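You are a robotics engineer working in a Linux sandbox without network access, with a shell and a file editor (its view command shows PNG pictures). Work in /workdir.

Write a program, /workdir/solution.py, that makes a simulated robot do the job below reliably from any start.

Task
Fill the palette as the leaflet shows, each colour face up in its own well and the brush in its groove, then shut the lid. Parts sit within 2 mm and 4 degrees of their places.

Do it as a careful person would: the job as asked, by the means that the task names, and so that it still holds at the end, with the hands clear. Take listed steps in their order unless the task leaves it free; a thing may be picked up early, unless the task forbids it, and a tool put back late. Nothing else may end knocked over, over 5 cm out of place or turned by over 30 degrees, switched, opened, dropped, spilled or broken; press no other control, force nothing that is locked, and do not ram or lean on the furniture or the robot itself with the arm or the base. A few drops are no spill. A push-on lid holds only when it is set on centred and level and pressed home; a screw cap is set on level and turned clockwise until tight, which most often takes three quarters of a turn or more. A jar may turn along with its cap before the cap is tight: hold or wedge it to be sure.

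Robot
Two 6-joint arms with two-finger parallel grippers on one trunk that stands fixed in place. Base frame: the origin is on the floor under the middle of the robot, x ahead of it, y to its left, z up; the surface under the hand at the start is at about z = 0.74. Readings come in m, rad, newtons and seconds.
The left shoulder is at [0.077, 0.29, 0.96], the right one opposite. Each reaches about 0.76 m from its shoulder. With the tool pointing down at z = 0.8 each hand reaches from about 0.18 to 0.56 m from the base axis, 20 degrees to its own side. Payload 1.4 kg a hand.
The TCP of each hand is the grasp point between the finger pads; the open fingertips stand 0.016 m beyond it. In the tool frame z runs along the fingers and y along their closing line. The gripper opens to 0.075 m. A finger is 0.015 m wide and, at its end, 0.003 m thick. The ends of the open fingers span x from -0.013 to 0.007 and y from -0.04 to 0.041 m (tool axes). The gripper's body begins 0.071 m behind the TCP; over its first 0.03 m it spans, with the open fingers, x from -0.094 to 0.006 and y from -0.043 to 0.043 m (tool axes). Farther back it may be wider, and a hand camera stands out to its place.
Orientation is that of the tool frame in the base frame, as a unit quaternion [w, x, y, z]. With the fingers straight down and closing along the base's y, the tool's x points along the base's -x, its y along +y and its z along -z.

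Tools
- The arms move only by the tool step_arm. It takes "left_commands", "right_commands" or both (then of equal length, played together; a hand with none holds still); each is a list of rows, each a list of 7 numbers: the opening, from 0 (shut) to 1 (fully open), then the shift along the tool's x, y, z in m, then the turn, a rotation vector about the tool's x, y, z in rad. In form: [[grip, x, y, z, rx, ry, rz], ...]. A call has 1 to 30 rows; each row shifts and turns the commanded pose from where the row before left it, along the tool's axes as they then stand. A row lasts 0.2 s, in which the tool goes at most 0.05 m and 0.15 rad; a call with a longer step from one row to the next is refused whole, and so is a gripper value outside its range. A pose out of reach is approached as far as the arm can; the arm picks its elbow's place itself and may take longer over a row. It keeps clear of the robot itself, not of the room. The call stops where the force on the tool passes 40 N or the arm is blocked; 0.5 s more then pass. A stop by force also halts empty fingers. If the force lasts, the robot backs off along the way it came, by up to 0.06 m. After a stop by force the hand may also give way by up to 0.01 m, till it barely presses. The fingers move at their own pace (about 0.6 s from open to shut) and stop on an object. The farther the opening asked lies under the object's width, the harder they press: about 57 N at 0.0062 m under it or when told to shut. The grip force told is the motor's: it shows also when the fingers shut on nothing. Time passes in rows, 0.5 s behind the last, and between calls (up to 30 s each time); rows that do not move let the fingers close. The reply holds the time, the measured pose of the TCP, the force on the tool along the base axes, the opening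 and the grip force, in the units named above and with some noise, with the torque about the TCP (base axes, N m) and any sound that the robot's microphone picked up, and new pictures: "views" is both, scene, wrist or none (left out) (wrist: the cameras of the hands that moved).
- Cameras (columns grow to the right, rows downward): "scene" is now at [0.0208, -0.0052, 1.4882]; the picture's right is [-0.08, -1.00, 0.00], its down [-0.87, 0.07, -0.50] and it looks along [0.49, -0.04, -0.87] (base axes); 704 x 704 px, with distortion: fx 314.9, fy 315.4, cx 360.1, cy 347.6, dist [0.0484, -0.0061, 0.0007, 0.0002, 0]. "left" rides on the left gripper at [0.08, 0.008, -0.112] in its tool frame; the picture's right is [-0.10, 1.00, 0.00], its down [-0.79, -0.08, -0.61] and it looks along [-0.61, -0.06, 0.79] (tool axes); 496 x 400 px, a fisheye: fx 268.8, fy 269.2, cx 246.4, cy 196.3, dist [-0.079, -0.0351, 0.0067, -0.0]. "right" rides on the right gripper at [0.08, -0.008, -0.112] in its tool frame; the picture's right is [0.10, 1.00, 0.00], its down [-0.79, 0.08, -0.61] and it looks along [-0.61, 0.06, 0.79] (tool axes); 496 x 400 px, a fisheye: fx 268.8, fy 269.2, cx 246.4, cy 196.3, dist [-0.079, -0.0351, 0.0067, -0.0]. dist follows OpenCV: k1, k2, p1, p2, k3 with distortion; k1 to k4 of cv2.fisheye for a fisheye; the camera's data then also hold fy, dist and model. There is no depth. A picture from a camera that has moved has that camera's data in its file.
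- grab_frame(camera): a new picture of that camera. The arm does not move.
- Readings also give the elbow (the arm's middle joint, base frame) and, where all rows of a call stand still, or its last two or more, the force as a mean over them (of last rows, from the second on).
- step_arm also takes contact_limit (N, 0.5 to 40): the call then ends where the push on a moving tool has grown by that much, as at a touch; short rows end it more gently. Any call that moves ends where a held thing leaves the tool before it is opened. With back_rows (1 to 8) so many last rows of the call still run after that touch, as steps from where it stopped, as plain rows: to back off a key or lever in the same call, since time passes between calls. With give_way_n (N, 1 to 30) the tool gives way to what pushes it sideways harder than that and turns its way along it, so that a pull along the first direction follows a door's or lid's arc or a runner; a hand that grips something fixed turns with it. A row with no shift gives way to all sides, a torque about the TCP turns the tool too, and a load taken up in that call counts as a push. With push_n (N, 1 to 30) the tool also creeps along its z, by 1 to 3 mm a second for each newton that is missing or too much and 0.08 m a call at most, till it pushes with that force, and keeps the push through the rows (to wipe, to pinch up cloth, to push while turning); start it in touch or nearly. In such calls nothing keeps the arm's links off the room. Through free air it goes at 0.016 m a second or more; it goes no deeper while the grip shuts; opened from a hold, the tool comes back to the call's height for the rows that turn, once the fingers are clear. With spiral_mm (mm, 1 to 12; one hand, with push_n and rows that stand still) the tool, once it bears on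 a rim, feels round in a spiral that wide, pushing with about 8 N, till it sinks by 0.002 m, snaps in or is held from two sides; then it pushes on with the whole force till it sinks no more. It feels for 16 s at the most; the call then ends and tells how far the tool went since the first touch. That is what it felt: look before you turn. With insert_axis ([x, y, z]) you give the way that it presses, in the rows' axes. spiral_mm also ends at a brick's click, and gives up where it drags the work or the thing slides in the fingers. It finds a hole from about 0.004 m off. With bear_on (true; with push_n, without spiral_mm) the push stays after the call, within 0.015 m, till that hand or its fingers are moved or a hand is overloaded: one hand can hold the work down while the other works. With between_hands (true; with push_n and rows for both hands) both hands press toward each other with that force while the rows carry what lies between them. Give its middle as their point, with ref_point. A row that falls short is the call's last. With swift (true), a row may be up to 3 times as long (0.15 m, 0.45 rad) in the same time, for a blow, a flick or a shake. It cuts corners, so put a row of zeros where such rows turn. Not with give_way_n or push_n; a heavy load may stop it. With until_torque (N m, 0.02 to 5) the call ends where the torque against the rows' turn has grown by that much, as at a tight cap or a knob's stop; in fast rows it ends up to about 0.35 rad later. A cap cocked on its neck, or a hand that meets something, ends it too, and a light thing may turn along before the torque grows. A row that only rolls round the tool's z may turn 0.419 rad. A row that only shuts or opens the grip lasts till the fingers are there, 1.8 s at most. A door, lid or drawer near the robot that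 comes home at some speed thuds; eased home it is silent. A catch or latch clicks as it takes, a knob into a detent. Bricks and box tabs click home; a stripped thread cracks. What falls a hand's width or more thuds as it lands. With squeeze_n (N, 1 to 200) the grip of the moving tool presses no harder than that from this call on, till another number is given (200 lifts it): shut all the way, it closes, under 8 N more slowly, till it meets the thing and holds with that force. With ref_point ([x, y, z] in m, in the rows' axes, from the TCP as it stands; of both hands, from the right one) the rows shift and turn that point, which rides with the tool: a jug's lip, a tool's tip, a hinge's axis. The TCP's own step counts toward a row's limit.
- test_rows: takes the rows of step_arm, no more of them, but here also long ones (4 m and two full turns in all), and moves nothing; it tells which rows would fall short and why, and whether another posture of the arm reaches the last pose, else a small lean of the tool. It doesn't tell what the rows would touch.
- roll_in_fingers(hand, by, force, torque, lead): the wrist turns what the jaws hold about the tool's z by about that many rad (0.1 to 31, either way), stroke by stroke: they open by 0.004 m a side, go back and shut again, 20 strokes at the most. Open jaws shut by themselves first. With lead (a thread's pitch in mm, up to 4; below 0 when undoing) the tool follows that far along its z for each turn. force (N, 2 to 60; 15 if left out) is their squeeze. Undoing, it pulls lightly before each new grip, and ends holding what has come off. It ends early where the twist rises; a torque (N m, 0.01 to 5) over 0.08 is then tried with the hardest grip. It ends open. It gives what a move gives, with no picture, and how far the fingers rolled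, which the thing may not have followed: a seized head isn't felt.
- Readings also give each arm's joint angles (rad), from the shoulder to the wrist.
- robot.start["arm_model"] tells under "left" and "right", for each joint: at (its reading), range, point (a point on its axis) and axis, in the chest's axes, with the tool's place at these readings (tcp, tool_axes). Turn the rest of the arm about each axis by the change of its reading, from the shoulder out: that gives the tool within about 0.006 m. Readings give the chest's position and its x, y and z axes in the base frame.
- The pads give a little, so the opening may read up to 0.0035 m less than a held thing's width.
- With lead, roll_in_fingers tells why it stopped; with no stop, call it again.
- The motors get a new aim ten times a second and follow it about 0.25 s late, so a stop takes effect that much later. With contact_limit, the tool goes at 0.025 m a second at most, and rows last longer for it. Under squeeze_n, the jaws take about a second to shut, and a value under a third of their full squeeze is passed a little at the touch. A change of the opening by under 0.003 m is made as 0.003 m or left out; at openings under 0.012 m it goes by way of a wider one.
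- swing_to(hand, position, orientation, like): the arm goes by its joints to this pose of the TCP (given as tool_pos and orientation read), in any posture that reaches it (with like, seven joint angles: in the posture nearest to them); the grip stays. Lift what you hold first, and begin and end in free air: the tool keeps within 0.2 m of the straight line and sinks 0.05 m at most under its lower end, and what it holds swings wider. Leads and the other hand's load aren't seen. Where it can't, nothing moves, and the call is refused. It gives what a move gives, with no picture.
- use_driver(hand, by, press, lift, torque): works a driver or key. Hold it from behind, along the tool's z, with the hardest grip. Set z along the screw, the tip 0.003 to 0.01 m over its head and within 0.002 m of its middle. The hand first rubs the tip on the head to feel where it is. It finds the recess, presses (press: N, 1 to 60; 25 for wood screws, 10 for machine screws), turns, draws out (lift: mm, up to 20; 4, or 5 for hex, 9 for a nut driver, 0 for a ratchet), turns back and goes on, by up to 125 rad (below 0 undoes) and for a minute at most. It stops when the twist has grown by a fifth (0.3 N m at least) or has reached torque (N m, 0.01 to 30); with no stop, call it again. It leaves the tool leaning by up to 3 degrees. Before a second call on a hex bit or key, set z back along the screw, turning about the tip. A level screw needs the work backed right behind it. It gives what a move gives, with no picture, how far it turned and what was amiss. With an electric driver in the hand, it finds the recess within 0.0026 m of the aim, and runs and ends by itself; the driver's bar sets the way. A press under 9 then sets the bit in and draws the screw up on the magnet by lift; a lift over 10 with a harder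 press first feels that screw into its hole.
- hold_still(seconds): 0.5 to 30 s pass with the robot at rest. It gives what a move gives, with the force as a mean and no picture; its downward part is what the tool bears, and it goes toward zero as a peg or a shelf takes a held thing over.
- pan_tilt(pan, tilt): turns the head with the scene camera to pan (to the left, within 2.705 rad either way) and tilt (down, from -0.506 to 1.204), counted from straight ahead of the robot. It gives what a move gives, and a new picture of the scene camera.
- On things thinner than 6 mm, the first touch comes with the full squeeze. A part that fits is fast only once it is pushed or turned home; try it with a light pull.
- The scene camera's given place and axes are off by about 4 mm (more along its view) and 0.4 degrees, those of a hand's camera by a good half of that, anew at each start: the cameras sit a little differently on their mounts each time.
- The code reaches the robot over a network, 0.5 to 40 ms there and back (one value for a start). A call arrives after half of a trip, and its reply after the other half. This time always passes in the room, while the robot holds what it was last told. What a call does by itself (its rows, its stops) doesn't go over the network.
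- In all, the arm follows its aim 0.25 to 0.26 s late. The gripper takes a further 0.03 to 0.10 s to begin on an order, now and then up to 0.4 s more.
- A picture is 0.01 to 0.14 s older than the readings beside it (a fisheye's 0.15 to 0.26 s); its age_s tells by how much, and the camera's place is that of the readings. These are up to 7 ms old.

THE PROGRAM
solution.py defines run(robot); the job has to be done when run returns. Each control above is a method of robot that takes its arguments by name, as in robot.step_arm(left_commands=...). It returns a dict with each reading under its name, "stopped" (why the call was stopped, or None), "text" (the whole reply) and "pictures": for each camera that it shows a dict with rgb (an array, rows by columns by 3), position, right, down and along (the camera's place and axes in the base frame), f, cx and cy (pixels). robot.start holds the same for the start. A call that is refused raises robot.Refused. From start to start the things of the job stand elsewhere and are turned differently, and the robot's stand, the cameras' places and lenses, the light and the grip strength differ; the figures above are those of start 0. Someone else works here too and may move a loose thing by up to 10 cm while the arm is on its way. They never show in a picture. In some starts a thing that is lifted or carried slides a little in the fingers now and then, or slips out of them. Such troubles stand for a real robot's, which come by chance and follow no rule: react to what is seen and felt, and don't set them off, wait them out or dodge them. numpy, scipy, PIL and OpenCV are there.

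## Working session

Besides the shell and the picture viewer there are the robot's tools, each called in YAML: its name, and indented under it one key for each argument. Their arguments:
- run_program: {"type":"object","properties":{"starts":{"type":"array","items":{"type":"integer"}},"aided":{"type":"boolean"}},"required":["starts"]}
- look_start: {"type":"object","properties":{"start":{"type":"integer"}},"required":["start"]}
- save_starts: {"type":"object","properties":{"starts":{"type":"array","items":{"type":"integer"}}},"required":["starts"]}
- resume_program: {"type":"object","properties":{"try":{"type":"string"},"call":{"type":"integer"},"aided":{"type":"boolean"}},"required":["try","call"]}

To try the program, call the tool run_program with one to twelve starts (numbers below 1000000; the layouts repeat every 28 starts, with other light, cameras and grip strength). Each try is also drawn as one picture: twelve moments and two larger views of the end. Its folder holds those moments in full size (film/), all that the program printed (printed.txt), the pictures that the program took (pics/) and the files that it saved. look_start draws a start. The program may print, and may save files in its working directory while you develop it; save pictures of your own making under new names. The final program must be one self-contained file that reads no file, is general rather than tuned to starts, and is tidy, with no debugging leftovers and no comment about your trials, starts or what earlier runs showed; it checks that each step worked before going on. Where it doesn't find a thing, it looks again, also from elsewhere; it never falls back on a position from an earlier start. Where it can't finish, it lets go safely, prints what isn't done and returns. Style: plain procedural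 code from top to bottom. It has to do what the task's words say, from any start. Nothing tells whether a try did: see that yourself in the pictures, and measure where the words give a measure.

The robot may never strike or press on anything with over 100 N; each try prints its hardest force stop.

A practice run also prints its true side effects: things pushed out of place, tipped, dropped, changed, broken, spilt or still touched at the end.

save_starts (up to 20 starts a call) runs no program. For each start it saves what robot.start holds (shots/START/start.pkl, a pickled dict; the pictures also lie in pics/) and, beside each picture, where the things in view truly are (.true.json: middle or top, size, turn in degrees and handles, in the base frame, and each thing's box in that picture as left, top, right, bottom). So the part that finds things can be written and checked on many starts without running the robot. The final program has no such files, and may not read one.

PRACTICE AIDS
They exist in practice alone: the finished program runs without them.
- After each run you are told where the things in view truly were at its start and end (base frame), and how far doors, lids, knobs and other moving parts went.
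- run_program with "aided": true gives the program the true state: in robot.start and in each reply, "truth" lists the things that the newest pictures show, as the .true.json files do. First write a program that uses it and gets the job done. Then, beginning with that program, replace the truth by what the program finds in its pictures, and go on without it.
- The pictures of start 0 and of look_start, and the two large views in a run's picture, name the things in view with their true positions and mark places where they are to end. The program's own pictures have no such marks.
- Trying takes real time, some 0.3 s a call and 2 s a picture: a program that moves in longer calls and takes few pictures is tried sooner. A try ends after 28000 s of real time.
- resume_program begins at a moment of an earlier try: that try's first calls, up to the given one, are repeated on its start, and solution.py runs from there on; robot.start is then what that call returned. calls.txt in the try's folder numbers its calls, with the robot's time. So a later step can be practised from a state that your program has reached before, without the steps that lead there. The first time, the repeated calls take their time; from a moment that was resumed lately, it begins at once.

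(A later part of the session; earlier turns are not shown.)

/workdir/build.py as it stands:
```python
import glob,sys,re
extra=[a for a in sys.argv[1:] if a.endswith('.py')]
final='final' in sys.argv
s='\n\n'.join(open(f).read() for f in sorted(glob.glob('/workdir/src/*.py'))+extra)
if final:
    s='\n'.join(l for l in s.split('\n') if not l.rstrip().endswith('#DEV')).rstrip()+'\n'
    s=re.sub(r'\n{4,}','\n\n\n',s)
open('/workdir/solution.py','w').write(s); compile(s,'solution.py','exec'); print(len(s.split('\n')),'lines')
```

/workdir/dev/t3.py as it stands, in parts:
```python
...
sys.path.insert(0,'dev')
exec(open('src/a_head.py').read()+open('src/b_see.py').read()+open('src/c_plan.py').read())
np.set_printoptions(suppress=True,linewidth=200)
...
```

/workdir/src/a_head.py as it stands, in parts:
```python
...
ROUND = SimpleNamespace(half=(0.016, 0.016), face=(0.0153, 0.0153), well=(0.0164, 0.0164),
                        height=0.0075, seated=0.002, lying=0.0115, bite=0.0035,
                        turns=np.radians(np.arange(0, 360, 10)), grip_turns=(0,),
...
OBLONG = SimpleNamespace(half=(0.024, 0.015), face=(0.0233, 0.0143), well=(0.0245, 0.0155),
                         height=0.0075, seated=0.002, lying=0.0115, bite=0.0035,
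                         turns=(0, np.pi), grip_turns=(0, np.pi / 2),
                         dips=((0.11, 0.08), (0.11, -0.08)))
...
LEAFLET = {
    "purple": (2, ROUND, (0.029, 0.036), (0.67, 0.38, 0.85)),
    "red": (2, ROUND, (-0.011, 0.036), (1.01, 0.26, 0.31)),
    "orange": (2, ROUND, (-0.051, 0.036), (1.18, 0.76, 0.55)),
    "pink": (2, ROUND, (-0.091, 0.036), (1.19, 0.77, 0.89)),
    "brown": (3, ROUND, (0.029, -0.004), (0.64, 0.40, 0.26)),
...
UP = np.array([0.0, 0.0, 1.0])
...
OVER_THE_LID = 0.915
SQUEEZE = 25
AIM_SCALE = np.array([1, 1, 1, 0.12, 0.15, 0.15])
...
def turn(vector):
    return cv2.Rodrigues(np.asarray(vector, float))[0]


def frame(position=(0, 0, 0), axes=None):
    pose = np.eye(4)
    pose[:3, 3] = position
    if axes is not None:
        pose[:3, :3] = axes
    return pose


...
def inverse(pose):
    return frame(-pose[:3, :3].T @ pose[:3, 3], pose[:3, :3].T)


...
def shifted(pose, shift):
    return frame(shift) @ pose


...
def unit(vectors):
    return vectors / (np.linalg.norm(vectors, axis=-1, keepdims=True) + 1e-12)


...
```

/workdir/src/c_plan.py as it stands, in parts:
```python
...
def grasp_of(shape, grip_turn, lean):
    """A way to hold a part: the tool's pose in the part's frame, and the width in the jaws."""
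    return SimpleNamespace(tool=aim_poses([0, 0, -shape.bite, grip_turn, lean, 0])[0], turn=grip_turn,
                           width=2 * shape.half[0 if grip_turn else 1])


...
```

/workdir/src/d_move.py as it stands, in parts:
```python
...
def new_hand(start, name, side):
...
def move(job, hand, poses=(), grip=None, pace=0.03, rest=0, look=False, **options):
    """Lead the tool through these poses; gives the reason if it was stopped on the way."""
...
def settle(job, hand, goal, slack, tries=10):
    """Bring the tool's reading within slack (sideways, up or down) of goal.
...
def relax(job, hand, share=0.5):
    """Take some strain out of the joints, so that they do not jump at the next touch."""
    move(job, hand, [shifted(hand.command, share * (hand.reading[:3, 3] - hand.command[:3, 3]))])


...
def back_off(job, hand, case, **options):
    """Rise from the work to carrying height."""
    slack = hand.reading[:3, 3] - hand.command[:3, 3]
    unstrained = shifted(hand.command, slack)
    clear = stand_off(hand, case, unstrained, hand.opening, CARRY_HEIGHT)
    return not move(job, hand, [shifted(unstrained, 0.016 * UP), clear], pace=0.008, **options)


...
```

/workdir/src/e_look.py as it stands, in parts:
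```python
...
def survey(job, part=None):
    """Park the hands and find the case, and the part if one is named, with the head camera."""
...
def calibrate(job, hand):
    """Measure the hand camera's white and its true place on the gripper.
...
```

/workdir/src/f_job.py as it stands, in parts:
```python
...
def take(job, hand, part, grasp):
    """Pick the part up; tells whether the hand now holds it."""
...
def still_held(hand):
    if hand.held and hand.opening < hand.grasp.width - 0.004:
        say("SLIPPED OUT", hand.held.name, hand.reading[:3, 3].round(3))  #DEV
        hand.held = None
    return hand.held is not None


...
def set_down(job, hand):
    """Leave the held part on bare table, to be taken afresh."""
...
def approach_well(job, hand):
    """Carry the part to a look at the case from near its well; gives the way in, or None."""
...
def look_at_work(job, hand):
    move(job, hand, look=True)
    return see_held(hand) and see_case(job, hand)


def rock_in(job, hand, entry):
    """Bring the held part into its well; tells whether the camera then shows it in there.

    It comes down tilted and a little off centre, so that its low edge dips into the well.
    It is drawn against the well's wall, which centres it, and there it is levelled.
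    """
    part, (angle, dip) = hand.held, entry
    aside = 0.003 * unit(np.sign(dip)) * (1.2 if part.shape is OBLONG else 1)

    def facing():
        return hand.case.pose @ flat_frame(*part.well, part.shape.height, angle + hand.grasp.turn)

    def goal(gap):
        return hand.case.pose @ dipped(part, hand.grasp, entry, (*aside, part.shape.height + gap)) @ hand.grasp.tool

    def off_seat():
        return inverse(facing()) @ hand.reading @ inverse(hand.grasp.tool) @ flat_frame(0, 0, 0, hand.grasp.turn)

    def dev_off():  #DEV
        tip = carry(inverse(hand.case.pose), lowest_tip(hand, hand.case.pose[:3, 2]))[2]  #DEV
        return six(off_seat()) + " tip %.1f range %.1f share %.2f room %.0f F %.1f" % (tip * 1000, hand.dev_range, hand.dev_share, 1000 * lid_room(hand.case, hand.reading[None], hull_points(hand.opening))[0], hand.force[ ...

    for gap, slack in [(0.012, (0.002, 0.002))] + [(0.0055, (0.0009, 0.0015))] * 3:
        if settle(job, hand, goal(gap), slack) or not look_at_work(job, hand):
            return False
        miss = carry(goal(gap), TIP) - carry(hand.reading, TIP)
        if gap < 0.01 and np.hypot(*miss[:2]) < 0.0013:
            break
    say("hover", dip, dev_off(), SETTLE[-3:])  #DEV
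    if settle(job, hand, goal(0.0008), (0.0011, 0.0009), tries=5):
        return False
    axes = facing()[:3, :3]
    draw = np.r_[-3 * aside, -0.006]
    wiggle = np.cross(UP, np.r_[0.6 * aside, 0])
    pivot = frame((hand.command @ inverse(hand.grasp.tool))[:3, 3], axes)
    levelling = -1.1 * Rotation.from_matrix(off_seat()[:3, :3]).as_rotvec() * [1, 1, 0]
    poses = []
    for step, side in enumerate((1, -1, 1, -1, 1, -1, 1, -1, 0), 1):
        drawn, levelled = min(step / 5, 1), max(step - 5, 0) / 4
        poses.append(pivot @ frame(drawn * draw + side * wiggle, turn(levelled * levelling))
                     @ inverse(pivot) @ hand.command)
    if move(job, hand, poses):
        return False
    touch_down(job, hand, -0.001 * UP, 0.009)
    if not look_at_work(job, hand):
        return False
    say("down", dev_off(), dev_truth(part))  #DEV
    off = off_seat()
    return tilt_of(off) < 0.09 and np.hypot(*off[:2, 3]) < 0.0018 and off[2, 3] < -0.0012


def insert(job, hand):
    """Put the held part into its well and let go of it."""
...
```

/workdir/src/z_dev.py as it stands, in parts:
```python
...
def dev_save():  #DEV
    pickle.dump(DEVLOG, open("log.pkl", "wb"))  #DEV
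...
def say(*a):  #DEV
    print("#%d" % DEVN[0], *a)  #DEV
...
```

run_program:
  starts: [20,23]
  aided: true

```text
start 20: the program ran to its end; ended at 558 s after 534 calls; force stops 0; side effects: pan blue on the floor; pan yellow is still touched; picture: runs/017_start20/film.png
truly, at the start (base frame, m): palette case middle [0.418, -0.029, 0.745], turned -99.0 degrees; round colour pan middle [0.415, 0.298, 0.748], turned -85.0 degrees; round colour pan middle [0.491, -0.299, 0.748], turned -92.0 degrees; round colour pan middle [0.488, 0.236, 0.748], turned -85.0 degrees; round colour pan middle [0.426, 0.163, 0.748], turned -85.0 degrees; round colour pan middle [0.42, 0.23, 0.748], turned -85.0 degrees; round colour pan middle [0.483, 0.304, 0.748], turned -85.0 degrees; round colour pan middle [0.493, -0.232, 0.748], turned -92.0 degrees; round colour pan middle [0.494, 0.168, 0.748], turned -85.0 degrees; oblong powder pan middle [0.418, -0.399, 0.748], turned -92.0 degrees; oblong powder pan middle [0.487, -0.387, 0.748], turned -92.0 degrees; double-ended brush middle [0.422, -0.271, 0.756], turned -92.0 degrees; pressed pan tray middle [0.454, 0.233, 0.745], turned -85.0 degrees; palette lid middle [0.508, -0.043, 0.81], turned to 108.7 degrees (shut 0.0, open 108.0); pan and brush tray middle [0.456, -0.315, 0.748], turned -92.0 degrees; face cloth middle [0.496, 0.466, 0.758], its own corners [[0.594, 0.554, 0.756], [0.405, 0.555, 0.747], [0.396, 0.403, 0.747], [0.594, 0.376, 0.751]], 39% lying open
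truly, at the end (base frame, m): palette case middle [0.418, -0.029, 0.745], turned -99.0 degrees; round colour pan middle [0.415, 0.298, 0.748], turned -85.0 degrees; round colour pan middle [0.491, -0.299, 0.748], turned -92.0 degrees; round colour pan middle [0.488, 0.236, 0.748], turned -85.0 degrees; round colour pan middle [0.426, 0.163, 0.748], turned -85.0 degrees; round colour pan middle [0.42, 0.23, 0.748], turned -85.0 degrees; round colour pan middle [0.483, 0.304, 0.748], turned -85.0 degrees; round colour pan middle [0.013, -0.349, 0.004], turned -125.0 degrees; round colour pan middle [0.494, 0.168, 0.748], turned -85.0 degrees; oblong powder pan middle [0.418, -0.399, 0.748], turned -92.0 degrees; oblong powder pan middle [0.424, -0.27, 0.801], turned -90.0 degrees; double-ended brush middle [0.422, -0.271, 0.756], turned -92.0 degrees; pan and brush tray middle [0.456, -0.315, 0.748], turned -92.0 degrees; palette lid middle [0.509, -0.043, 0.81], turned to 110.0 degrees (shut 0.0, open 108.0); face cloth middle [0.496, 0.466, 0.758], its own corners [[0.594, 0.554, 0.756], [0.405, 0.555, 0.747], [0.396, 0.403, 0.747], [0.594, 0.376, 0.751]], 39% lying open; face cloth tray middle [0.495, 0.465, 0.76], turned -90.0 degrees
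truly, parts that move: palette lid turns from 0 (shut) to 108 (open) degrees: 108.7 at the start, 108.7 to 110 on the way, 110 at the end
0 3.0 -1.2] 0.85 aim [ 0.4  -0.11  0.78  1.36  0.41  0.16] cost 0.9
#88 hover (0.11, 0.11) [2.93 1.90 5.58 | 7.1 -6.7 -0.0] tip 4.9 range 0.4 share 0.87 room 36 F 0.8 [5, 3, 3]
#89 down [2.28 1.40 -0.79 | -0.2 -0.5 -0.0] tip 0.6 range -0.6 share 0.84 room 44 F 5.5 TRUTH [-1. -0.  3.] tilt 0
RESULT yellow (0.11, 0.11) False
#90 case skew [1.57 4.09 5.43 | -1.0 2.9 -0.8] 0.85 aim [ 0.4  -0.11  0.78  1.42  0.39 -0.07] cost 0.6
#93 hover (0.11, -0.11) [3.12 -2.52 5.36 | -5.9 -6.7 0.4] tip 5.5 range 0.6 share 0.86 room 48 F -0.3 [4, 6, 3]
#94 down [1.33 -2.45 -0.10 | -0.6 0.1 0.6] tip 1.5 range -0.2 share 0.87 room 42 F 2.8 TRUTH [0. 3. 4.] tilt 1
RESULT yellow (0.11, -0.11) False
#95 case skew [1.39 3.65 4.12 | -1.4 2.7 -1.3] 0.86 aim [ 0.4  -0.11  0.79  1.38  0.18  0.15] cost 0.3
#97 hover (-0.11, 0.11) [-2.06 2.79 6.86 | 6.9 7.0 0.1] tip 6.9 range -1.1 share 0.84 room 38 F 0.3 [3, 4, 1]
#98 down [0.51 1.52 -0.74 | 1.0 3.0 -0.5] tip 0.3 range -1.0 share 0.84 room 43 F 5.4 TRUTH [ 1. -1.  3.] tilt 3
RESULT yellow (-0.11, 0.11) False
#99 case skew [1.19 3.21 4.29 | -1.0 2.7 -1.0] 0.88 aim [ 0.4  -0.11  0.78  1.41  0.21 -0.06] cost 0.4
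#102 hover (-0.11, -0.11) [-1.93 -2.31 6.02 | -5.7 6.2 0.2] tip 6.9 range -0.8 share 0.85 room 49 F 0.0 [4, 3, 1]
#103 down [-0.00 -1.36 0.19 | -1.6 1.0 -0.2] tip 1.6 range -1.0 share 0.84 room 44 F 5.8 TRUTH [1. 2. 4.] tilt 2
RESULT yellow (-0.11, -0.11) False
#104 case skew [1.02 2.93 4.04 | -1.0 2.8 -0.9] 0.86 aim [ 0.4  -0.11  0.78  1.42  0.21 -0.07] cost 0.4
#106 hover (-0.11, -0.11) [-3.04 -2.42 6.03 | -6.1 6.9 -0.1] tip 6.8 range -1.1 share 0.85 room 49 F 0.2 [2, 5, 2]
#107 down [3.22 -0.18 -0.09 | -0.9 -0.4 -0.3] tip 1.2 range -0.6 share 0.85 room 44 F 4.5 TRUTH [-1.  1.  4.] tilt 1
#108 case skew [0.75 3.11 4.05 | -1.0 2.8 -0.9] 0.86 aim [ 0.4  -0.11  0.79  1.42  0.2  -0.07] cost 0.4
#111 hover (-0.11, -0.11) [-3.28 -2.26 3.32 | -5.8 6.9 0.1] tip 4.2 range -1.2 share 0.87 room 48 F -1.6 [4, 2, 4]
#112 down [2.21 2.04 -1.54 | -1.1 0.0 -0.5] tip -0.2 range -1.0 share 0.83 room 46 F 2.5 TRUTH [-1. -1.  2.] tilt 1
#113 case skew [0.81 3.09 4.04 | -1.0 2.7 -1.0] 0.87 aim [ 0.4  -0.11  0.79  1.42  0.2  -0.07] cost 0.4
#115 hover (-0.11, -0.11) [-2.54 -3.38 5.29 | -5.5 6.7 0.3] tip 6.2 range -0.8 share 0.84 room 48 F 0.2 [4, 5, 6]
#116 down [2.43 2.09 -1.25 | -1.2 -0.6 -0.3] tip 0.2 range -0.7 share 0.83 room 47 F 3.3 TRUTH [-1. -1.  2.] tilt 1
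#117 head brush 0.80 [ 0.422 -0.27 ]
#118 spot brush 0.55
#118 LOST TRACK brush 0.63

start 23: the program ran to its end; ended at 352 s after 263 calls; force stops 0; side effects: pan yellow is still touched; picture: runs/017_start23/film.png
truly, at the start (base frame, m): palette case middle [0.461, -0.022, 0.745], turned -60.0 degrees; round colour pan middle [0.436, 0.298, 0.748], turned -90.0 degrees; round colour pan middle [0.504, -0.287, 0.748], turned -90.0 degrees; round colour pan middle [0.504, 0.23, 0.748], turned -90.0 degrees; round colour pan middle [0.436, 0.162, 0.748], turned -90.0 degrees; round colour pan middle [0.436, 0.23, 0.748], turned -90.0 degrees; round colour pan middle [0.504, 0.298, 0.748], turned -90.0 degrees; round colour pan middle [0.513, -0.199, 0.748], turned -45.0 degrees; round colour pan middle [0.504, 0.162, 0.748], turned -90.0 degrees; oblong powder pan middle [0.435, -0.39, 0.748], turned -90.0 degrees; oblong powder pan middle [0.504, -0.375, 0.748], turned -90.0 degrees; double-ended brush middle [0.434, -0.262, 0.756], turned -90.0 degrees; pressed pan tray middle [0.47, 0.23, 0.745], turned -90.0 degrees; palette lid middle [0.54, 0.024, 0.81], turned to 108.7 degrees (shut 0.0, open 108.0); pan and brush tray middle [0.47, -0.305, 0.748], turned -90.0 degrees; face cloth middle [0.496, 0.466, 0.758], its own corners [[0.594, 0.554, 0.756], [0.405, 0.555, 0.747], [0.396, 0.403, 0.747], [0.594, 0.376, 0.751]], 39% lying open
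truly, at the end (base frame, m): palette case middle [0.461, -0.022, 0.745], turned -60.0 degrees; round colour pan middle [0.436, 0.298, 0.748], turned -90.0 degrees; round colour pan middle [0.504, -0.287, 0.748], turned -90.0 degrees; round colour pan middle [0.504, 0.23, 0.748], turned -90.0 degrees; round colour pan middle [0.436, 0.162, 0.748], turned -90.0 degrees; round colour pan middle [0.436, 0.23, 0.748], turned -90.0 degrees; round colour pan middle [0.504, 0.298, 0.748], turned -90.0 degrees; round colour pan middle [0.513, -0.199, 0.748], turned -45.0 degrees; round colour pan middle [0.504, 0.162, 0.748], turned -90.0 degrees; oblong powder pan middle [0.435, -0.39, 0.748], turned -90.0 degrees; oblong powder pan middle [0.429, -0.255, 0.802], turned -94.0 degrees; double-ended brush middle [0.434, -0.262, 0.756], turned -90.0 degrees; pan and brush tray middle [0.47, -0.305, 0.748], turned -90.0 degrees; palette lid middle [0.541, 0.024, 0.81], turned to 109.6 degrees (shut 0.0, open 108.0); face cloth middle [0.496, 0.466, 0.758], its own corners [[0.594, 0.554, 0.756], [0.405, 0.555, 0.747], [0.396, 0.403, 0.747], [0.594, 0.376, 0.751]], 39% lying open; face cloth tray middle [0.495, 0.465, 0.76], turned -90.0 degrees
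truly, parts that move: palette lid turns from 0 (shut) to 108 (open) degrees: 108.7 at the start, 108.7 to 109.6 on the way, 109.6 at the end
se skew [8.28 -4.12 -3.64 | -1.1 -2.0 2.6] 0.81 aim [ 0.5  -0.09  0.78 -1.03  0.4   0.12] cost 0.7
#37 hover (0.11, 0.11) [3.28 1.86 4.91 | 5.9 -6.2 0.1] tip 4.5 range 3.3 share 0.78 room 49 F 0.1 [3, 4, 3]
#38 down [0.26 1.78 0.00 | 0.9 -0.5 -0.4] tip 1.1 range 3.7 share 0.79 room 46 F 3.0 TRUTH [-1.  3.  3.] tilt 2
RESULT yellow (0.11, 0.11) False
#39 case skew [10.93 1.43 -4.04 | 0.6 -2.0 2.8] 0.80 aim [ 0.5  -0.09  0.78  2.19  0.34 -0.09] cost 0.4
#41 hover (0.11, -0.11) [1.82 -1.80 4.25 | -5.9 -6.6 0.3] tip 3.7 range 1.0 share 0.84 room 49 F -0.7 [1, 3, 3]
#42 down [1.42 -2.10 -0.25 | -1.8 -0.1 0.6] tip 0.7 range 0.3 share 0.82 room 46 F 4.1 TRUTH [1. 3. 3.] tilt 2
RESULT yellow (0.11, -0.11) False
#43 case skew [5.47 -4.76 -4.24 | -0.6 -1.8 3.0] 0.81 aim [ 0.5  -0.09  0.78 -1.02  0.19  0.11] cost 0.3
#45 hover (-0.11, 0.11) [-2.73 2.41 4.94 | 6.4 6.4 -0.2] tip 5.3 range 4.0 share 0.79 room 49 F 0.7 [3, 5, 2]
#46 down [1.58 2.49 0.49 | 1.4 -0.0 0.0] tip 1.6 range 3.9 share 0.81 room 46 F 3.7 TRUTH [1. 3. 4.] tilt 2
RESULT yellow (-0.11, 0.11) False
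#47 case skew [8.88 1.32 -2.40 | 0.1 -2.1 3.2] 0.82 aim [ 0.5  -0.09  0.78  2.18  0.12 -0.09] cost 0.2
#49 hover (-0.11, -0.11) [-2.60 -2.86 7.28 | -6.6 6.3 0.1] tip 7.6 range 0.1 share 0.80 room 49 F 0.4 [5, 4, 1]
#50 down [1.93 0.90 -1.05 | 0.2 0.5 -0.2] tip 0.4 range 0.2 share 0.81 room 46 F 1.8 TRUTH [ 0. -0.  2.] tilt 1
RESULT yellow (-0.11, -0.11) False
#51 case skew [9.13 1.27 -2.81 | 0.1 -2.3 3.1] 0.83 aim [ 0.51 -0.1   0.78  2.18  0.12 -0.12] cost 0.2
#53 hover (-0.11, -0.11) [-2.00 -1.87 6.97 | -6.4 6.5 -0.1] tip 7.4 range -0.0 share 0.81 room 50 F 0.5 [2, 5, 1]
#54 down [3.54 -1.23 0.21 | -0.2 -0.2 0.1] tip 1.5 range 0.6 share 0.82 room 45 F 3.2 TRUTH [-1.  2.  4.] tilt 1
#55 case skew [9.08 1.15 -2.62 | 0.1 -2.3 3.0] 0.82 aim [ 0.51 -0.1   0.78  2.17  0.12 -0.12] cost 0.2
#57 hover (-0.11, -0.11) [-1.96 -2.55 5.88 | -6.9 6.4 0.1] tip 6.1 range 0.1 share 0.80 room 49 F 0.4 [2, 5, 2]
#58 down [1.94 -0.65 0.72 | -0.3 0.8 0.1] tip 2.1 range 0.3 share 0.83 room 46 F 4.3 TRUTH [-0.  1.  4.] tilt 1
#59 case skew [9.05 1.02 -2.70 | 0.1 -2.3 3.1] 0.82 aim [ 0.51 -0.09  0.78  2.18  0.12 -0.12] cost 0.2
#61 hover (-0.11, -0.11) [-2.17 -2.27 6.87 | -7.0 6.6 -0.0] tip 7.1 range -0.0 share 0.80 room 49 F 1.7 [2, 4, 2]
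#62 down [3.48 -1.47 0.21 | 0.1 0.3 -0.0] tip 1.6 range 0.3 share 0.83 room 44 F 2.5 TRUTH [-2.  2.  4.] tilt 1
#63 head brush 0.77 [ 0.432 -0.254]
#64 spot brush 0.63
#64 LOST TRACK brush 0.68
```

```bash
cd /workdir && for s in 20 23; do grep -vE "case skew|mount|RESULT" runs/017_start$s/printed.txt | sed -e 's/share.*F / F /' | cut -c1-170 | head -$([ $s = 20 ] && echo 52 || echo 24); echo; done
```

```text
#1 case at [ 0.414 -0.024] -99.0
#5 head blue 0.93 [ 0.496 -0.23 ]
#6 spot blue 0.98
#6 skew [-1.63 0.75 -0.30 | 2.0 -1.2 -0.0] aim [ 0.5  -0.23  0.79 -0.    0.35  0.  ]
#8 touch [-1.16 -1.17 0.24 | 0.5 -0.0 0.0] F 4.4 cmd [-2.1 -0.9 -8.3]
#9 round [-0.8 -0.2 -1. ] [5, 10]
#10 shut 0.0307 [1.52 -0.15 1.01 | 1.5 -2.9 -0.3] range 4.9
#13 hover (-0.17, 0) [-2.62 0.38 4.65 | -1.0 10.1 0.0] tip 7.3 range 0.9  F 0.1 [10, 2, 5]
#14 down [1.52 1.37 -2.05 | 0.2 0.5 -0.7] tip -0.1 range 3.7  F 5.8 TRUTH [-1. -1.  2.] tilt 1
#18 hover (0, 0.17) [-0.63 3.38 6.37 | 10.5 -0.9 0.1] tip 5.9 range 4.2  F -0.3 [3, 3, 1]
#19 down [-0.65 -0.69 -0.90 | -2.7 8.0 0.5] tip 0.4 range 9.3  F 1.6 TRUTH [-2. -3.  3.] tilt 10
#22 hover (0, -0.17) [0.29 -2.80 7.10 | -9.3 0.2 0.1] tip 5.4 range -4.3  F 0.3 [1, 5, 2]
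#23 down [1.18 -0.97 0.29 | -4.0 -3.7 0.1] tip 0.0 range 3.2  F 5.1 TRUTH [ 2. -0.  3.] tilt 5
#28 hover (-0.17, 0) [-4.32 -0.11 4.41 | 0.0 9.8 -0.2] tip 5.6 range 0.1  F -0.6 [7, 4, 1]
#29 down [0.94 0.85 0.36 | -1.1 -1.4 0.6] tip 0.8 range 1.9  F 6.8 TRUTH [-0. -1.  3.] tilt 2
#32 hover (0, 0.17) [-0.97 2.92 4.53 | 7.0 -1.0 0.2] tip 3.5 range 2.9  F 0.5 [5, 3, 6]
#33 down [0.83 -0.71 -0.04 | 0.8 0.0 0.1] tip 0.6 range 8.7  F 3.3 TRUTH [ 1. -1.  3.] tilt 2
#37 hover (0, -0.17) [-0.99 -2.80 5.13 | -10.2 -0.0 -0.2] tip 3.3 range -5.8  F -0.7 [4, 4, 5]
#38 down [1.35 -1.42 0.38 | -1.8 -3.2 0.0] tip 0.4 range 0.8  F 5.3 TRUTH [ 2. -1.  3.] tilt 4
#41 hover (-0.17, 0) [-3.16 0.42 6.42 | 0.2 9.2 -0.1] tip 7.5 range 2.1  F -0.1 [4, 4, 2]
#42 down [0.95 1.47 0.12 | -1.4 -1.0 0.8] tip 0.5 range 1.3  F 5.5 TRUTH [-1. -1.  3.] tilt 1
#45 hover (0, 0.17) [-0.56 3.28 5.58 | 7.6 -0.1 0.0] tip 4.0 range 0.7  F 0.3 [4, 4, 4]
#46 down [1.73 1.46 0.20 | 1.2 -1.8 0.8] tip 0.2 range 8.7  F 2.1 TRUTH [-2. -0.  3.] tilt 2
#47 spot case 0.68
#49 hover (0, -0.17) [-0.80 -3.18 5.31 | -8.2 -1.9 -0.1] tip 3.7 range -1.1  F -0.2 [2, 4, 3]
#50 down [1.30 -1.24 0.08 | -1.8 -2.7 0.3] tip -0.1 range 3.7  F 4.8 TRUTH [ 1. -1.  3.] tilt 3
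#53 hover (0, -0.17) [0.06 -3.32 6.77 | -9.6 -0.3 0.1] tip 4.9 range -1.8  F 0.0 [5, 4, 2]
#54 down [1.62 -1.43 0.11 | -2.6 -4.1 0.0] tip -0.0 range 1.9  F 6.3 TRUTH [ 2. -1.  3.] tilt 5
#57 hover (0, -0.17) [-0.74 -3.02 7.15 | -9.3 -0.6 -0.4] tip 5.6 range -0.1  F 0.7 [2, 4, 1]
#58 down [1.23 -1.58 0.43 | -1.3 -3.7 -0.2] tip 0.6 range 2.3  F 6.3 TRUTH [ 2. -1.  3.] tilt 3
#61 hover (0, -0.17) [-0.13 -3.60 5.73 | -9.5 -0.4 -0.3] tip 4.0 range -1.5  F 0.5 [2, 4, 1]
#62 down [1.99 -1.61 0.33 | -1.5 -4.6 -0.1] tip 0.4 range 4.3  F 5.8 TRUTH [ 2. -1.  3.] tilt 4
#63 head yellow 0.88 [ 0.488 -0.386]
   ! 301.7 right None ['heard: thud, thud']
#64 spot yellow 0.96
#64 skew [-0.39 -3.38 -1.64 | -1.7 -2.8 -3.0] aim [ 0.49 -0.39  0.79  1.57  0.26  0.  ]
#66 touch [-2.11 0.15 0.99 | 0.2 -0.1 -0.0] F 2.7 cmd [-1.5 -1.2 -8.7]
#67 round [-0.7 -1.5  1.5] [5, 10]
#68 round [-0.8 -1.2  0.1] [10, 3]
#69 shut 0.029 [1.53 0.01 1.34 | 0.0 0.1 0.3] range 1.4
#70 spot case 0.59
#72 hover (0.11, 0.11) [3.54 3.03 5.37 | 6.0 -6.3 0.1] tip 5.6 range 0.1  F -0.5 [3, 3, 5]
#73 down [2.16 1.28 -1.48 | 0.4 -6.4 0.2] tip 0.2 range 1.5  F 5.6 TRUTH [-2. -0.  1.] tilt 6
#76 hover (0.11, -0.11) [3.83 -2.56 6.24 | -6.4 -6.4 0.4] tip 7.0 range 1.5  F 0.4 [5, 4, 6]
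#77 down [3.82 -3.33 0.11 | -0.8 -1.2 0.3] tip 2.3 range 1.0  F 6.7 TRUTH [-3.  4.  4.] tilt 1
#80 hover (-0.11, 0.11) [-2.39 2.87 6.11 | 6.7 6.4 -0.0] tip 7.1 range -0.1  F -0.7 [5, 3, 2]
#81 down [-0.84 1.75 -1.58 | 0.3 5.0 -0.9] tip 0.1 range -0.1  F 5.5 TRUTH [ 2. -1.  2.] tilt 5
#84 hover (-0.11, -0.11) [-2.40 -2.63 5.22 | -5.7 6.7 0.2] tip 6.4 range -0.4  F -0.3 [2, 4, 4]
#85 down [2.13 -0.69 -0.32 | -1.0 0.0 -0.6] tip 1.4 range 0.1  F 5.1 TRUTH [-1.  2.  3.] tilt 2
#88 hover (0.11, 0.11) [2.93 1.90 5.58 | 7.1 -6.7 -0.0] tip 4.9 range 0.4  F 0.8 [5, 3, 3]
#89 down [2.28 1.40 -0.79 | -0.2 -0.5 -0.0] tip 0.6 range -0.6  F 5.5 TRUTH [-1. -0.  3.] tilt 0
#93 hover (0.11, -0.11) [3.12 -2.52 5.36 | -5.9 -6.7 0.4] tip 5.5 range 0.6  F -0.3 [4, 6, 3]

#1 case at [ 0.457 -0.014] -60.0
#5 head blue 0.92 [ 0.512 -0.192]
#6 spot blue 0.96
#6 skew [1.44 -7.40 -0.73 | -2.5 -1.2 0.0] aim [ 0.51 -0.19  0.79 -0.    0.35  0.  ]
#8 touch [-7.04 0.07 5.14 | 0.3 -0.7 0.0] F 5.9 cmd [ -1.4  -1.9 -13.6]
#9 round [-0.7 -2.4  0.3] [6, 6]
#10 round [-0.1 -0.  -0.6] [6, 5]
#11 BAD GRIP 0.0
#12 head yellow 0.80 [ 0.502 -0.368]
#13 spot yellow 0.98
#13 skew [-6.03 -5.26 -1.50 | 0.6 1.9 3.5] aim [ 0.5  -0.37  0.79  1.57  0.26  0.  ]
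#15 touch [-0.64 -0.56 0.65 | 0.4 -0.1 0.2] F 3.8 cmd [-0.6 -1.4 -7.7]
#16 round [ 0.3 -1.7 -0.4] [5, 3]
#17 shut 0.0293 [2.02 0.17 2.01 | -0.1 -0.0 -0.4] range 0.3
#20 hover (0.11, 0.11) [2.48 2.55 7.12 | 6.4 -6.0 0.1] tip 6.5 range 3.0  F 0.5 [3, 4, 2]
#21 down [0.58 1.56 0.21 | 1.4 -0.5 -0.1] tip 1.2 range 3.7  F 1.4 TRUTH [-0.  1.  3.] tilt 2
#24 hover (0.11, -0.11) [1.79 -2.71 6.42 | -5.4 -6.8 0.1] tip 6.1 range 1.2  F 0.0 [2, 3, 2]
#25 down [1.03 -3.16 0.04 | -2.3 0.4 0.6] tip 1.0 range 0.7  F 2.8 TRUTH [0. 4. 4.] tilt 3
#28 hover (-0.11, 0.11) [-2.37 2.42 6.51 | 6.0 5.9 -0.3] tip 6.7 range 3.9  F 0.9 [2, 4, 2]
#29 down [1.60 3.19 0.37 | 1.9 0.0 0.3] tip 1.3 range 4.1  F 4.7 TRUTH [-0.  4.  4.] tilt 2
#33 hover (-0.11, -0.11) [-2.74 -2.57 4.94 | -6.7 6.4 -0.1] tip 5.3 range 0.0  F -0.2 [3, 3, 3]
#34 down [3.47 -0.43 0.61 | 0.1 0.8 -0.3] tip 2.1 range 0.3  F 2.0 TRUTH [-1.  2.  4.] tilt 1
#37 hover (0.11, 0.11) [3.28 1.86 4.91 | 5.9 -6.2 0.1] tip 4.5 range 3.3  F 0.1 [3, 4, 3]
#38 down [0.26 1.78 0.00 | 0.9 -0.5 -0.4] tip 1.1 range 3.7  F 3.0 TRUTH [-1.  3.  3.] tilt 2
```

```bash
cd /workdir
python - <<'E'
s=open('src/f_job.py').read()
old=s[s.index("    if settle(job, hand, goal(0.0008), (0.0011, 0.0009), tries=5):"):s.index("    if not look_at_work(job, hand):\n        return False\n    say(\"down\"")]
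new='''    if settle(job, hand, goal(0.001), (0.0011, 0.0007), tries=6):
        return False
    axes = facing()[:3, :3]
    lag = hand.command[2, 3] - hand.reading[2, 3]
    wiggle = np.cross(UP, np.r_[0.4 * aside, 0])
    dev_seq = [dev_line()]  #DEV
    for height, side in ((0.001, 1), (0.0005, -1), (0.0, 1), (-0.0005, -1)):
        rise = 0.6 * (height - off_seat()[2, 3])
        rise = max(rise, hand.reading[2, 3] + min(lag, -0.001) - 0.0015 - hand.command[2, 3])
        step = np.r_[-aside, rise]
        if move(job, hand, [shifted(hand.command, axes @ (step / 2 + side * wiggle)),
                            shifted(hand.command, axes @ step)]):
            return False
        dev_seq.append(dev_line())  #DEV
    pivot = frame((hand.command @ inverse(hand.grasp.tool))[:3, 3], axes)
    levelling = -1.1 * Rotation.from_matrix(off_seat()[:3, :3]).as_rotvec() * [1, 1, 0]
    if move(job, hand, [pivot @ frame(-0.003 * share * UP, turn(share * levelling)) @ inverse(pivot) @ hand.command
                        for share in np.linspace(0.2, 1, 5)]):
        return False
    dev_seq.append(dev_line())  #DEV
    for _ in range(3):
        sink = hand.command[2, 3] - hand.reading[2, 3] - min(lag, -0.001) + 0.004
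        if sink > 0.001 and move(job, hand, [shifted(hand.command, -min(sink, 0.003) * UP)]):
            return False
    print("     ", " ".join(dev_seq), dev_line())  #DEV
'''
s=s.replace(old,new)
s=s.replace('''    def dev_off():  #DEV
''','''    def dev_line():  #DEV
        return "(%.1f %.1f %.1f|%.0f %.0f %.0f)" % (*off_seat()[:3, 3] * 1000, *facing()[:3, :3].T @ (hand.command - hand.reading)[:3, 3] * 1000)  #DEV

    def dev_off():  #DEV
''',1)
s=s.replace("    aside = 0.003 * unit(np.sign(dip)) * (1.2 if part.shape is OBLONG else 1)\n","    aside = 0.003 * unit(np.sign(dip)) * (1.2 if part.shape is OBLONG else 1)\n")
open('src/f_job.py','w').write(s)
s=open('src/a_head.py').read()
s=s.replace("SQUEEZE = 25","SQUEEZE = 40").replace("bite=0.0035","bite=0.003")
open('src/a_head.py','w').write(s)
E
cat > dev/x_ins.py <<'E'
def x_trial(job, hand, well, dip):
    part = hand.held
    part.well = well
    part.shape.dips = (dip,)
    entry = approach_well(job, hand)
    if entry is None:
        print("no entry"); return
    ok = rock_in(job, hand, entry)
    print("RESULT", part.name, dip, ok)
    relax(job, hand)
    back_off(job, hand, hand.case)

def run(robot):
    parts = [SimpleNamespace(name=name, step=step, shape=shape, well=well, colour=colour, pose=None, placed=False, failed=[])
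             for name, (step, shape, well, colour) in LEAFLET.items()]
    hands = [new_hand(robot.start, "left", 1), new_hand(robot.start, "right", -1)]
    job = SimpleNamespace(robot=robot, hands=hands, parts=parts, case=None, case_score=0, scene=None)
    try:
        survey(job)
        hand = hands[1]
        calibrate(job, hand)
        for index, lean, dips in ((8, 15, [(0.08, 0.11), (0.08, -0.11), (-0.08, 0.11), (-0.08, -0.11)] * 2),
                                  (10, 15, [(0.04, 0), (-0.04, 0)] * 2),
                                  (2, 20, [(0.19, 0), (-0.17, 0), (0, 0.17), (0, -0.17)] * 2)):
            real = parts[index]
            part = SimpleNamespace(**vars(real))
            survey(job, part)
            if not take(job, hand, part, grasp_of(part.shape, 0, np.radians(lean))): continue
            for k, dip in enumerate(dips):
                if still_held(hand): x_trial(job, hand, parts[4 + k // 3].well if index == 2 else real.well, dip)
            if still_held(hand):
                parts[index] = part
                part.shape.dips = (dips[0],)
                insert(job, hand)
            if still_held(hand):
                set_down(job, hand)
    finally:
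        dev_save()
E
python build.py dev/x_ins.py
```

```text
1454 lines
```

run_program:
  starts: [20,23]
  aided: true

```text
start 20: the program ran to its end; ended at 715 s after 717 calls; force stops 0; side effects: none; picture: runs/018_start20/film.png
truly, at the start (base frame, m): palette case middle [0.418, -0.029, 0.745], turned -99.0 degrees; round colour pan middle [0.415, 0.298, 0.748], turned -85.0 degrees; round colour pan middle [0.491, -0.299, 0.748], turned -92.0 degrees; round colour pan middle [0.488, 0.236, 0.748], turned -85.0 degrees; round colour pan middle [0.426, 0.163, 0.748], turned -85.0 degrees; round colour pan middle [0.42, 0.23, 0.748], turned -85.0 degrees; round colour pan middle [0.483, 0.304, 0.748], turned -85.0 degrees; round colour pan middle [0.493, -0.232, 0.748], turned -92.0 degrees; round colour pan middle [0.494, 0.168, 0.748], turned -85.0 degrees; oblong powder pan middle [0.418, -0.399, 0.748], turned -92.0 degrees; oblong powder pan middle [0.487, -0.387, 0.748], turned -92.0 degrees; double-ended brush middle [0.422, -0.271, 0.756], turned -92.0 degrees; pressed pan tray middle [0.454, 0.233, 0.745], turned -85.0 degrees; palette lid middle [0.508, -0.043, 0.81], turned to 108.7 degrees (shut 0.0, open 108.0); pan and brush tray middle [0.456, -0.315, 0.748], turned -92.0 degrees; face cloth middle [0.496, 0.466, 0.758], its own corners [[0.594, 0.554, 0.756], [0.405, 0.555, 0.747], [0.396, 0.403, 0.747], [0.594, 0.376, 0.751]], 39% lying open
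truly, at the end (base frame, m): palette case middle [0.416, -0.031, 0.745], turned -97.0 degrees; round colour pan middle [0.415, 0.298, 0.748], turned -85.0 degrees; round colour pan middle [0.292, 0.052, 0.744], turned -93.0 degrees; round colour pan middle [0.488, 0.236, 0.748], turned -85.0 degrees; round colour pan middle [0.426, 0.163, 0.748], turned -85.0 degrees; round colour pan middle [0.42, 0.23, 0.748], turned -85.0 degrees; round colour pan middle [0.483, 0.304, 0.748], turned -85.0 degrees; round colour pan middle [0.493, -0.232, 0.748], turned -92.0 degrees; round colour pan middle [0.494, 0.168, 0.748], turned -85.0 degrees; oblong powder pan middle [0.418, -0.399, 0.748], turned -92.0 degrees; oblong powder pan middle [0.401, -0.113, 0.75], turned -97.0 degrees; double-ended brush middle [0.375, -0.029, 0.753], turned -96.0 degrees; palette lid middle [0.508, -0.043, 0.81], turned to 110.0 degrees (shut 0.0, open 108.0); pressed pan tray middle [0.454, 0.233, 0.745], turned -85.0 degrees; face cloth middle [0.496, 0.466, 0.758], its own corners [[0.594, 0.554, 0.756], [0.405, 0.555, 0.747], [0.396, 0.403, 0.747], [0.594, 0.376, 0.751]], 39% lying open; face cloth tray middle [0.495, 0.465, 0.76], turned -90.0 degrees
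truly, parts that move: palette lid turns from 0 (shut) to 108 (open) degrees: 108.7 at the start, 108.7 to 110 on the way, 110 at the end
over (0, 0.17) [0.11 3.31 5.45 | 9.5 0.1 -0.1] tip 6.6 range -2.3 share 0.72 room 35 F 0.4 [3, 5, 5]
      (0.6 3.3 1.6|-1 1 -2) (0.8 1.2 0.3|-1 -0 -1) (0.4 -0.6 0.4|-1 -1 -1) (-0.7 -1.9 -0.2|1 -3 -1) (-0.4 -2.1 0.2|0 -6 -2) (0.4 -0.4 -3.0|-1 -7 -2) (-0.6 -0.7 -4.4|0 -7 -6)
#121 down [1.30 1.21 -3.51 | 0.7 -1.0 -0.1] tip 0.1 range -1.4 share 0.75 room 44 F 4.5 TRUTH [ 0. -0.  0.] tilt 1
RESULT orange (0, 0.17) True
#122 case skew [2.61 0.87 -1.68 | -1.4 2.7 0.4] 0.79 aim [ 0.42  0.02  0.79  1.11  0.3  -0.13] cost 0.5
#124 hover (0, -0.17) [0.91 -2.43 5.53 | -9.0 -0.0 0.3] tip 7.0 range -2.4 share 0.76 room 49 F 0.9 [2, 5, 2]
      (-0.3 -2.2 1.2|-0 0 -2) (0.7 0.4 0.7|-1 1 -2) (-0.2 2.7 -0.7|-0 2 -0) (0.5 4.0 -0.2|-1 3 -0) (0.6 4.4 -0.4|-1 6 -0) (1.2 5.9 1.0|-2 4 -5) (1.1 5.8 0.8|-2 4 -6)
#125 down [1.74 5.66 0.36 | 0.2 -0.2 -0.2] tip 4.1 range -1.3 share 0.78 room 37 F 2.0 TRUTH [-2. -5.  4.] tilt 0
RESULT orange (0, -0.17) False
#126 case skew [0.57 -1.44 -2.05 | -1.7 2.8 0.6] 0.76 aim [ 0.42  0.02  0.79 -0.16  0.43  0.06] cost 0.8
#130 hover (0.19, 0) [3.07 -1.41 4.22 | -0.9 -10.7 0.0] tip 7.7 range -2.2 share 0.69 room 51 F -0.4 [2, 2, 9]
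      (2.5 -0.9 0.5|1 2 3) (1.6 0.2 0.7|-1 1 3) (-2.2 1.2 0.4|-0 0 4) (-3.1 1.3 1.1|-2 0 3) (-3.4 1.2 0.8|-5 0 2) (-8.3 2.8 1.8|0 -1 -2) (-7.9 2.7 1.2|0 -1 -5)
#131 down [-7.80 3.27 0.66 | 0.7 1.0 0.1] tip 4.3 range 0.9 share 0.69 room 35 F 1.4 TRUTH [-4. -9.  4.] tilt 1
#132 case skew [0.99 -1.24 -1.63 | -1.7 2.8 0.7] 0.74 aim [ 0.42  0.02  0.79 -0.17  0.43  0.06] cost 0.7
#135 hover (0.19, 0) [3.32 -0.88 4.29 | -0.2 -10.8 -0.1] tip 7.6 range -2.0 share 0.69 room 51 F 0.2 [5, 1, 6]
      (3.2 0.0 1.3|-0 -0 -3) (1.8 -0.2 -0.3|-2 -0 -1) (-0.5 -0.2 -1.5|-3 -0 0) (-2.5 0.7 -1.3|-4 -1 1) (-2.9 0.6 -1.2|-6 -1 1) (-8.1 1.4 1.0|-1 -2 -4) (-8.0 1.7 0.9|-1 -2 -7)
#136 down [-7.37 2.62 0.53 | 0.8 1.6 0.4] tip 4.1 range 0.8 share 0.68 room 34 F 1.9 TRUTH [-3. -9.  4.] tilt 2
#137 case skew [1.10 -1.89 -1.72 | -1.7 2.9 1.0] 0.73 aim [ 0.42  0.02  0.79 -0.16  0.44  0.06] cost 0.7
#140 hover (0.19, 0) [2.88 -0.39 4.79 | -0.6 -10.8 0.1] tip 8.2 range -2.3 share 0.68 room 52 F -1.5 [5, 2, 5]
      (1.5 -0.2 -0.7|1 -2 -2) (1.5 0.1 -0.2|-2 -2 -1) (-1.4 0.0 -1.6|-2 -2 1) (-2.7 0.5 -1.4|-4 -2 1) (-3.6 0.6 -0.6|-6 -2 1) (-9.0 0.1 0.9|-1 -2 -3) (-8.8 0.1 1.0|-1 -2 -6)
#141 down [-8.10 0.82 0.35 | 0.1 0.6 0.1] tip 4.1 range 1.0 share 0.69 room 35 F 1.9 TRUTH [-1. -9.  4.] tilt 1
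#141 set down at [0.29  0.056] [0.29 0.06 0.74 0.   0.27 0.01]

start 23: the program ran to its end; ended at 815 s after 732 calls; force stops 0; side effects: none; picture: runs/018_start23/film.png
truly, at the start (base frame, m): palette case middle [0.461, -0.022, 0.745], turned -60.0 degrees; round colour pan middle [0.436, 0.298, 0.748], turned -90.0 degrees; round colour pan middle [0.504, -0.287, 0.748], turned -90.0 degrees; round colour pan middle [0.504, 0.23, 0.748], turned -90.0 degrees; round colour pan middle [0.436, 0.162, 0.748], turned -90.0 degrees; round colour pan middle [0.436, 0.23, 0.748], turned -90.0 degrees; round colour pan middle [0.504, 0.298, 0.748], turned -90.0 degrees; round colour pan middle [0.513, -0.199, 0.748], turned -45.0 degrees; round colour pan middle [0.504, 0.162, 0.748], turned -90.0 degrees; oblong powder pan middle [0.435, -0.39, 0.748], turned -90.0 degrees; oblong powder pan middle [0.504, -0.375, 0.748], turned -90.0 degrees; double-ended brush middle [0.434, -0.262, 0.756], turned -90.0 degrees; pressed pan tray middle [0.47, 0.23, 0.745], turned -90.0 degrees; palette lid middle [0.54, 0.024, 0.81], turned to 108.7 degrees (shut 0.0, open 108.0); pan and brush tray middle [0.47, -0.305, 0.748], turned -90.0 degrees; face cloth middle [0.496, 0.466, 0.758], its own corners [[0.594, 0.554, 0.756], [0.405, 0.555, 0.747], [0.396, 0.403, 0.747], [0.594, 0.376, 0.751]], 39% lying open
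truly, at the end (base frame, m): palette case middle [0.461, -0.025, 0.745], turned -60.0 degrees; round colour pan middle [0.436, 0.298, 0.748], turned -90.0 degrees; round colour pan middle [0.307, -0.074, 0.744], turned -89.0 degrees; round colour pan middle [0.504, 0.23, 0.748], turned -90.0 degrees; round colour pan middle [0.436, 0.162, 0.748], turned -90.0 degrees; round colour pan middle [0.436, 0.23, 0.748], turned -90.0 degrees; round colour pan middle [0.504, 0.298, 0.748], turned -90.0 degrees; round colour pan middle [0.513, -0.199, 0.748], turned -45.0 degrees; round colour pan middle [0.504, 0.162, 0.748], turned -90.0 degrees; oblong powder pan middle [0.435, -0.39, 0.748], turned -90.0 degrees; oblong powder pan middle [0.497, -0.099, 0.75], turned -60.0 degrees; double-ended brush middle [0.286, -0.138, 0.745], turned 177.0 degrees; palette lid middle [0.541, 0.022, 0.81], turned to 110.0 degrees (shut 0.0, open 108.0); pan and brush tray middle [0.47, -0.305, 0.748], turned -90.0 degrees; face cloth middle [0.496, 0.466, 0.758], its own corners [[0.594, 0.554, 0.756], [0.405, 0.555, 0.747], [0.396, 0.403, 0.747], [0.594, 0.376, 0.751]], 39% lying open; face cloth tray middle [0.495, 0.465, 0.76], turned -90.0 degrees
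truly, parts that move: palette lid turns from 0 (shut) to 108 (open) degrees: 108.7 at the start, 108.7 to 110 on the way, 110 at the end
2 5.07 | 9.5 -0.2 0.0] tip 7.0 range -1.3 share 0.86 room 37 F 0.9 [6, 5, 3]
      (0.0 3.1 0.9|0 1 -8) (-0.1 2.3 -0.1|0 -1 -7) (1.1 -0.6 0.1|-1 -1 -7) (0.5 -1.9 -0.8|-0 -3 -6) (1.0 -3.3 -0.2|-1 -4 -7) (1.8 -2.7 -1.0|-2 -5 -9) (2.0 -3.1 -2.9|-2 -4 -12)
#123 down [1.94 0.17 -3.91 | 0.7 0.3 0.1] tip 0.4 range -1.6 share 0.86 room 36 F 2.4 TRUTH [ 1. -1.  0.] tilt 1
RESULT orange (0, 0.17) False
#124 case skew [11.07 6.37 1.41 | 1.2 -2.0 2.9] 0.81 aim [ 0.44  0.02  0.79  2.37  0.29 -0.17] cost 0.5
#126 hover (0, -0.17) [-0.44 -2.62 6.06 | -9.7 -0.2 0.2] tip 8.1 range -2.1 share 0.80 room 49 F -0.6 [4, 4, 1]
      (-0.9 -2.7 1.7|1 0 -9) (-0.4 -2.2 0.8|1 3 -8) (-0.5 -2.2 0.6|1 5 -8) (-0.5 -1.9 0.5|1 8 -9) (0.1 -0.8 0.4|0 10 -9) (2.4 4.1 -1.0|-2 5 -11) (1.1 2.7 -0.8|-1 6 -13)
#127 down [-0.31 0.72 -0.34 | 1.2 1.9 -0.1] tip 3.8 range -1.6 share 0.81 room 40 F 1.9 TRUTH [4. 0. 4.] tilt 2
RESULT orange (0, -0.17) False
#128 case skew [10.28 4.27 -0.70 | 1.3 -1.4 3.1] 0.84 aim [ 0.44  0.02  0.79  2.33  0.53 -0.01] cost 1.3
#131 hover (0.19, 0) [2.42 0.16 5.78 | 0.1 -10.3 -0.1] tip 9.4 range -1.2 share 0.81 room 36 F 0.4 [4, 2, 1]
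      (3.3 -0.5 1.5|2 1 -9) (1.5 0.7 -0.4|1 0 -8) (0.4 0.5 -0.7|-1 0 -7) (-0.9 1.9 -1.5|-3 -1 -6) (-1.7 1.1 -0.1|-5 -0 -6) (-0.3 0.9 -2.5|-6 0 -7) (-1.4 0.6 -3.1|-5 0 -13)
#132 down [2.20 1.17 -3.35 | -0.6 0.0 0.2] tip 0.8 range -2.4 share 0.78 room 40 F 3.6 TRUTH [ 1. -1.  0.] tilt 1
#133 case skew [10.85 4.18 -0.58 | 1.3 -1.4 3.1] 0.84 aim [ 0.44  0.02  0.79  2.33  0.55 -0.01] cost 1.4
#136 hover (0.19, 0) [3.83 -0.40 5.70 | -0.2 -10.4 -0.2] tip 9.3 range -2.5 share 0.79 room 35 F 0.0 [4, 3, 7]
      (4.0 -1.0 1.6|-1 1 -7) (1.7 0.4 -0.2|-1 0 -6) (0.1 -0.5 1.2|-3 1 -7) (-1.4 1.7 1.1|-4 -1 -7) (-1.8 1.7 1.1|-7 -1 -8) (-1.3 1.0 -3.0|-7 -0 -7) (-1.2 0.4 -2.9|-7 0 -11)
#137 down [2.25 1.53 -3.24 | -0.7 -0.6 0.2] tip 0.8 range -2.8 share 0.77 room 40 F 1.8 TRUTH [ 1. -1.  0.] tilt 1
#138 case skew [10.56 3.93 -0.71 | 1.3 -1.5 3.2] 0.86 aim [ 0.44  0.02  0.79  2.33  0.56 -0.01] cost 1.5
#140 hover (0.19, 0) [2.05 0.08 6.38 | -0.5 -10.1 -0.3] tip 10.0 range -2.4 share 0.79 room 36 F 1.1 [6, 4, 2]
      (3.9 -0.4 1.4|0 1 -6) (2.0 0.8 1.3|-1 -0 -6) (0.3 -1.7 1.9|-2 2 -7) (-0.3 -0.7 2.2|-4 1 -8) (-6.2 -1.8 3.1|-1 2 -8) (-4.4 -3.4 1.2|-3 4 -10) (-4.4 -3.4 1.2|-3 4 -10)
#141 down [-2.50 -2.79 0.04 | -0.4 1.5 -0.1] tip 4.2 range -3.1 share 0.78 room 36 F 0.9 TRUTH [5. 4. 4.] tilt 1
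#141 set down at [ 0.31  -0.072] [ 0.31 -0.07  0.74 -0.    0.43  0.01]
```

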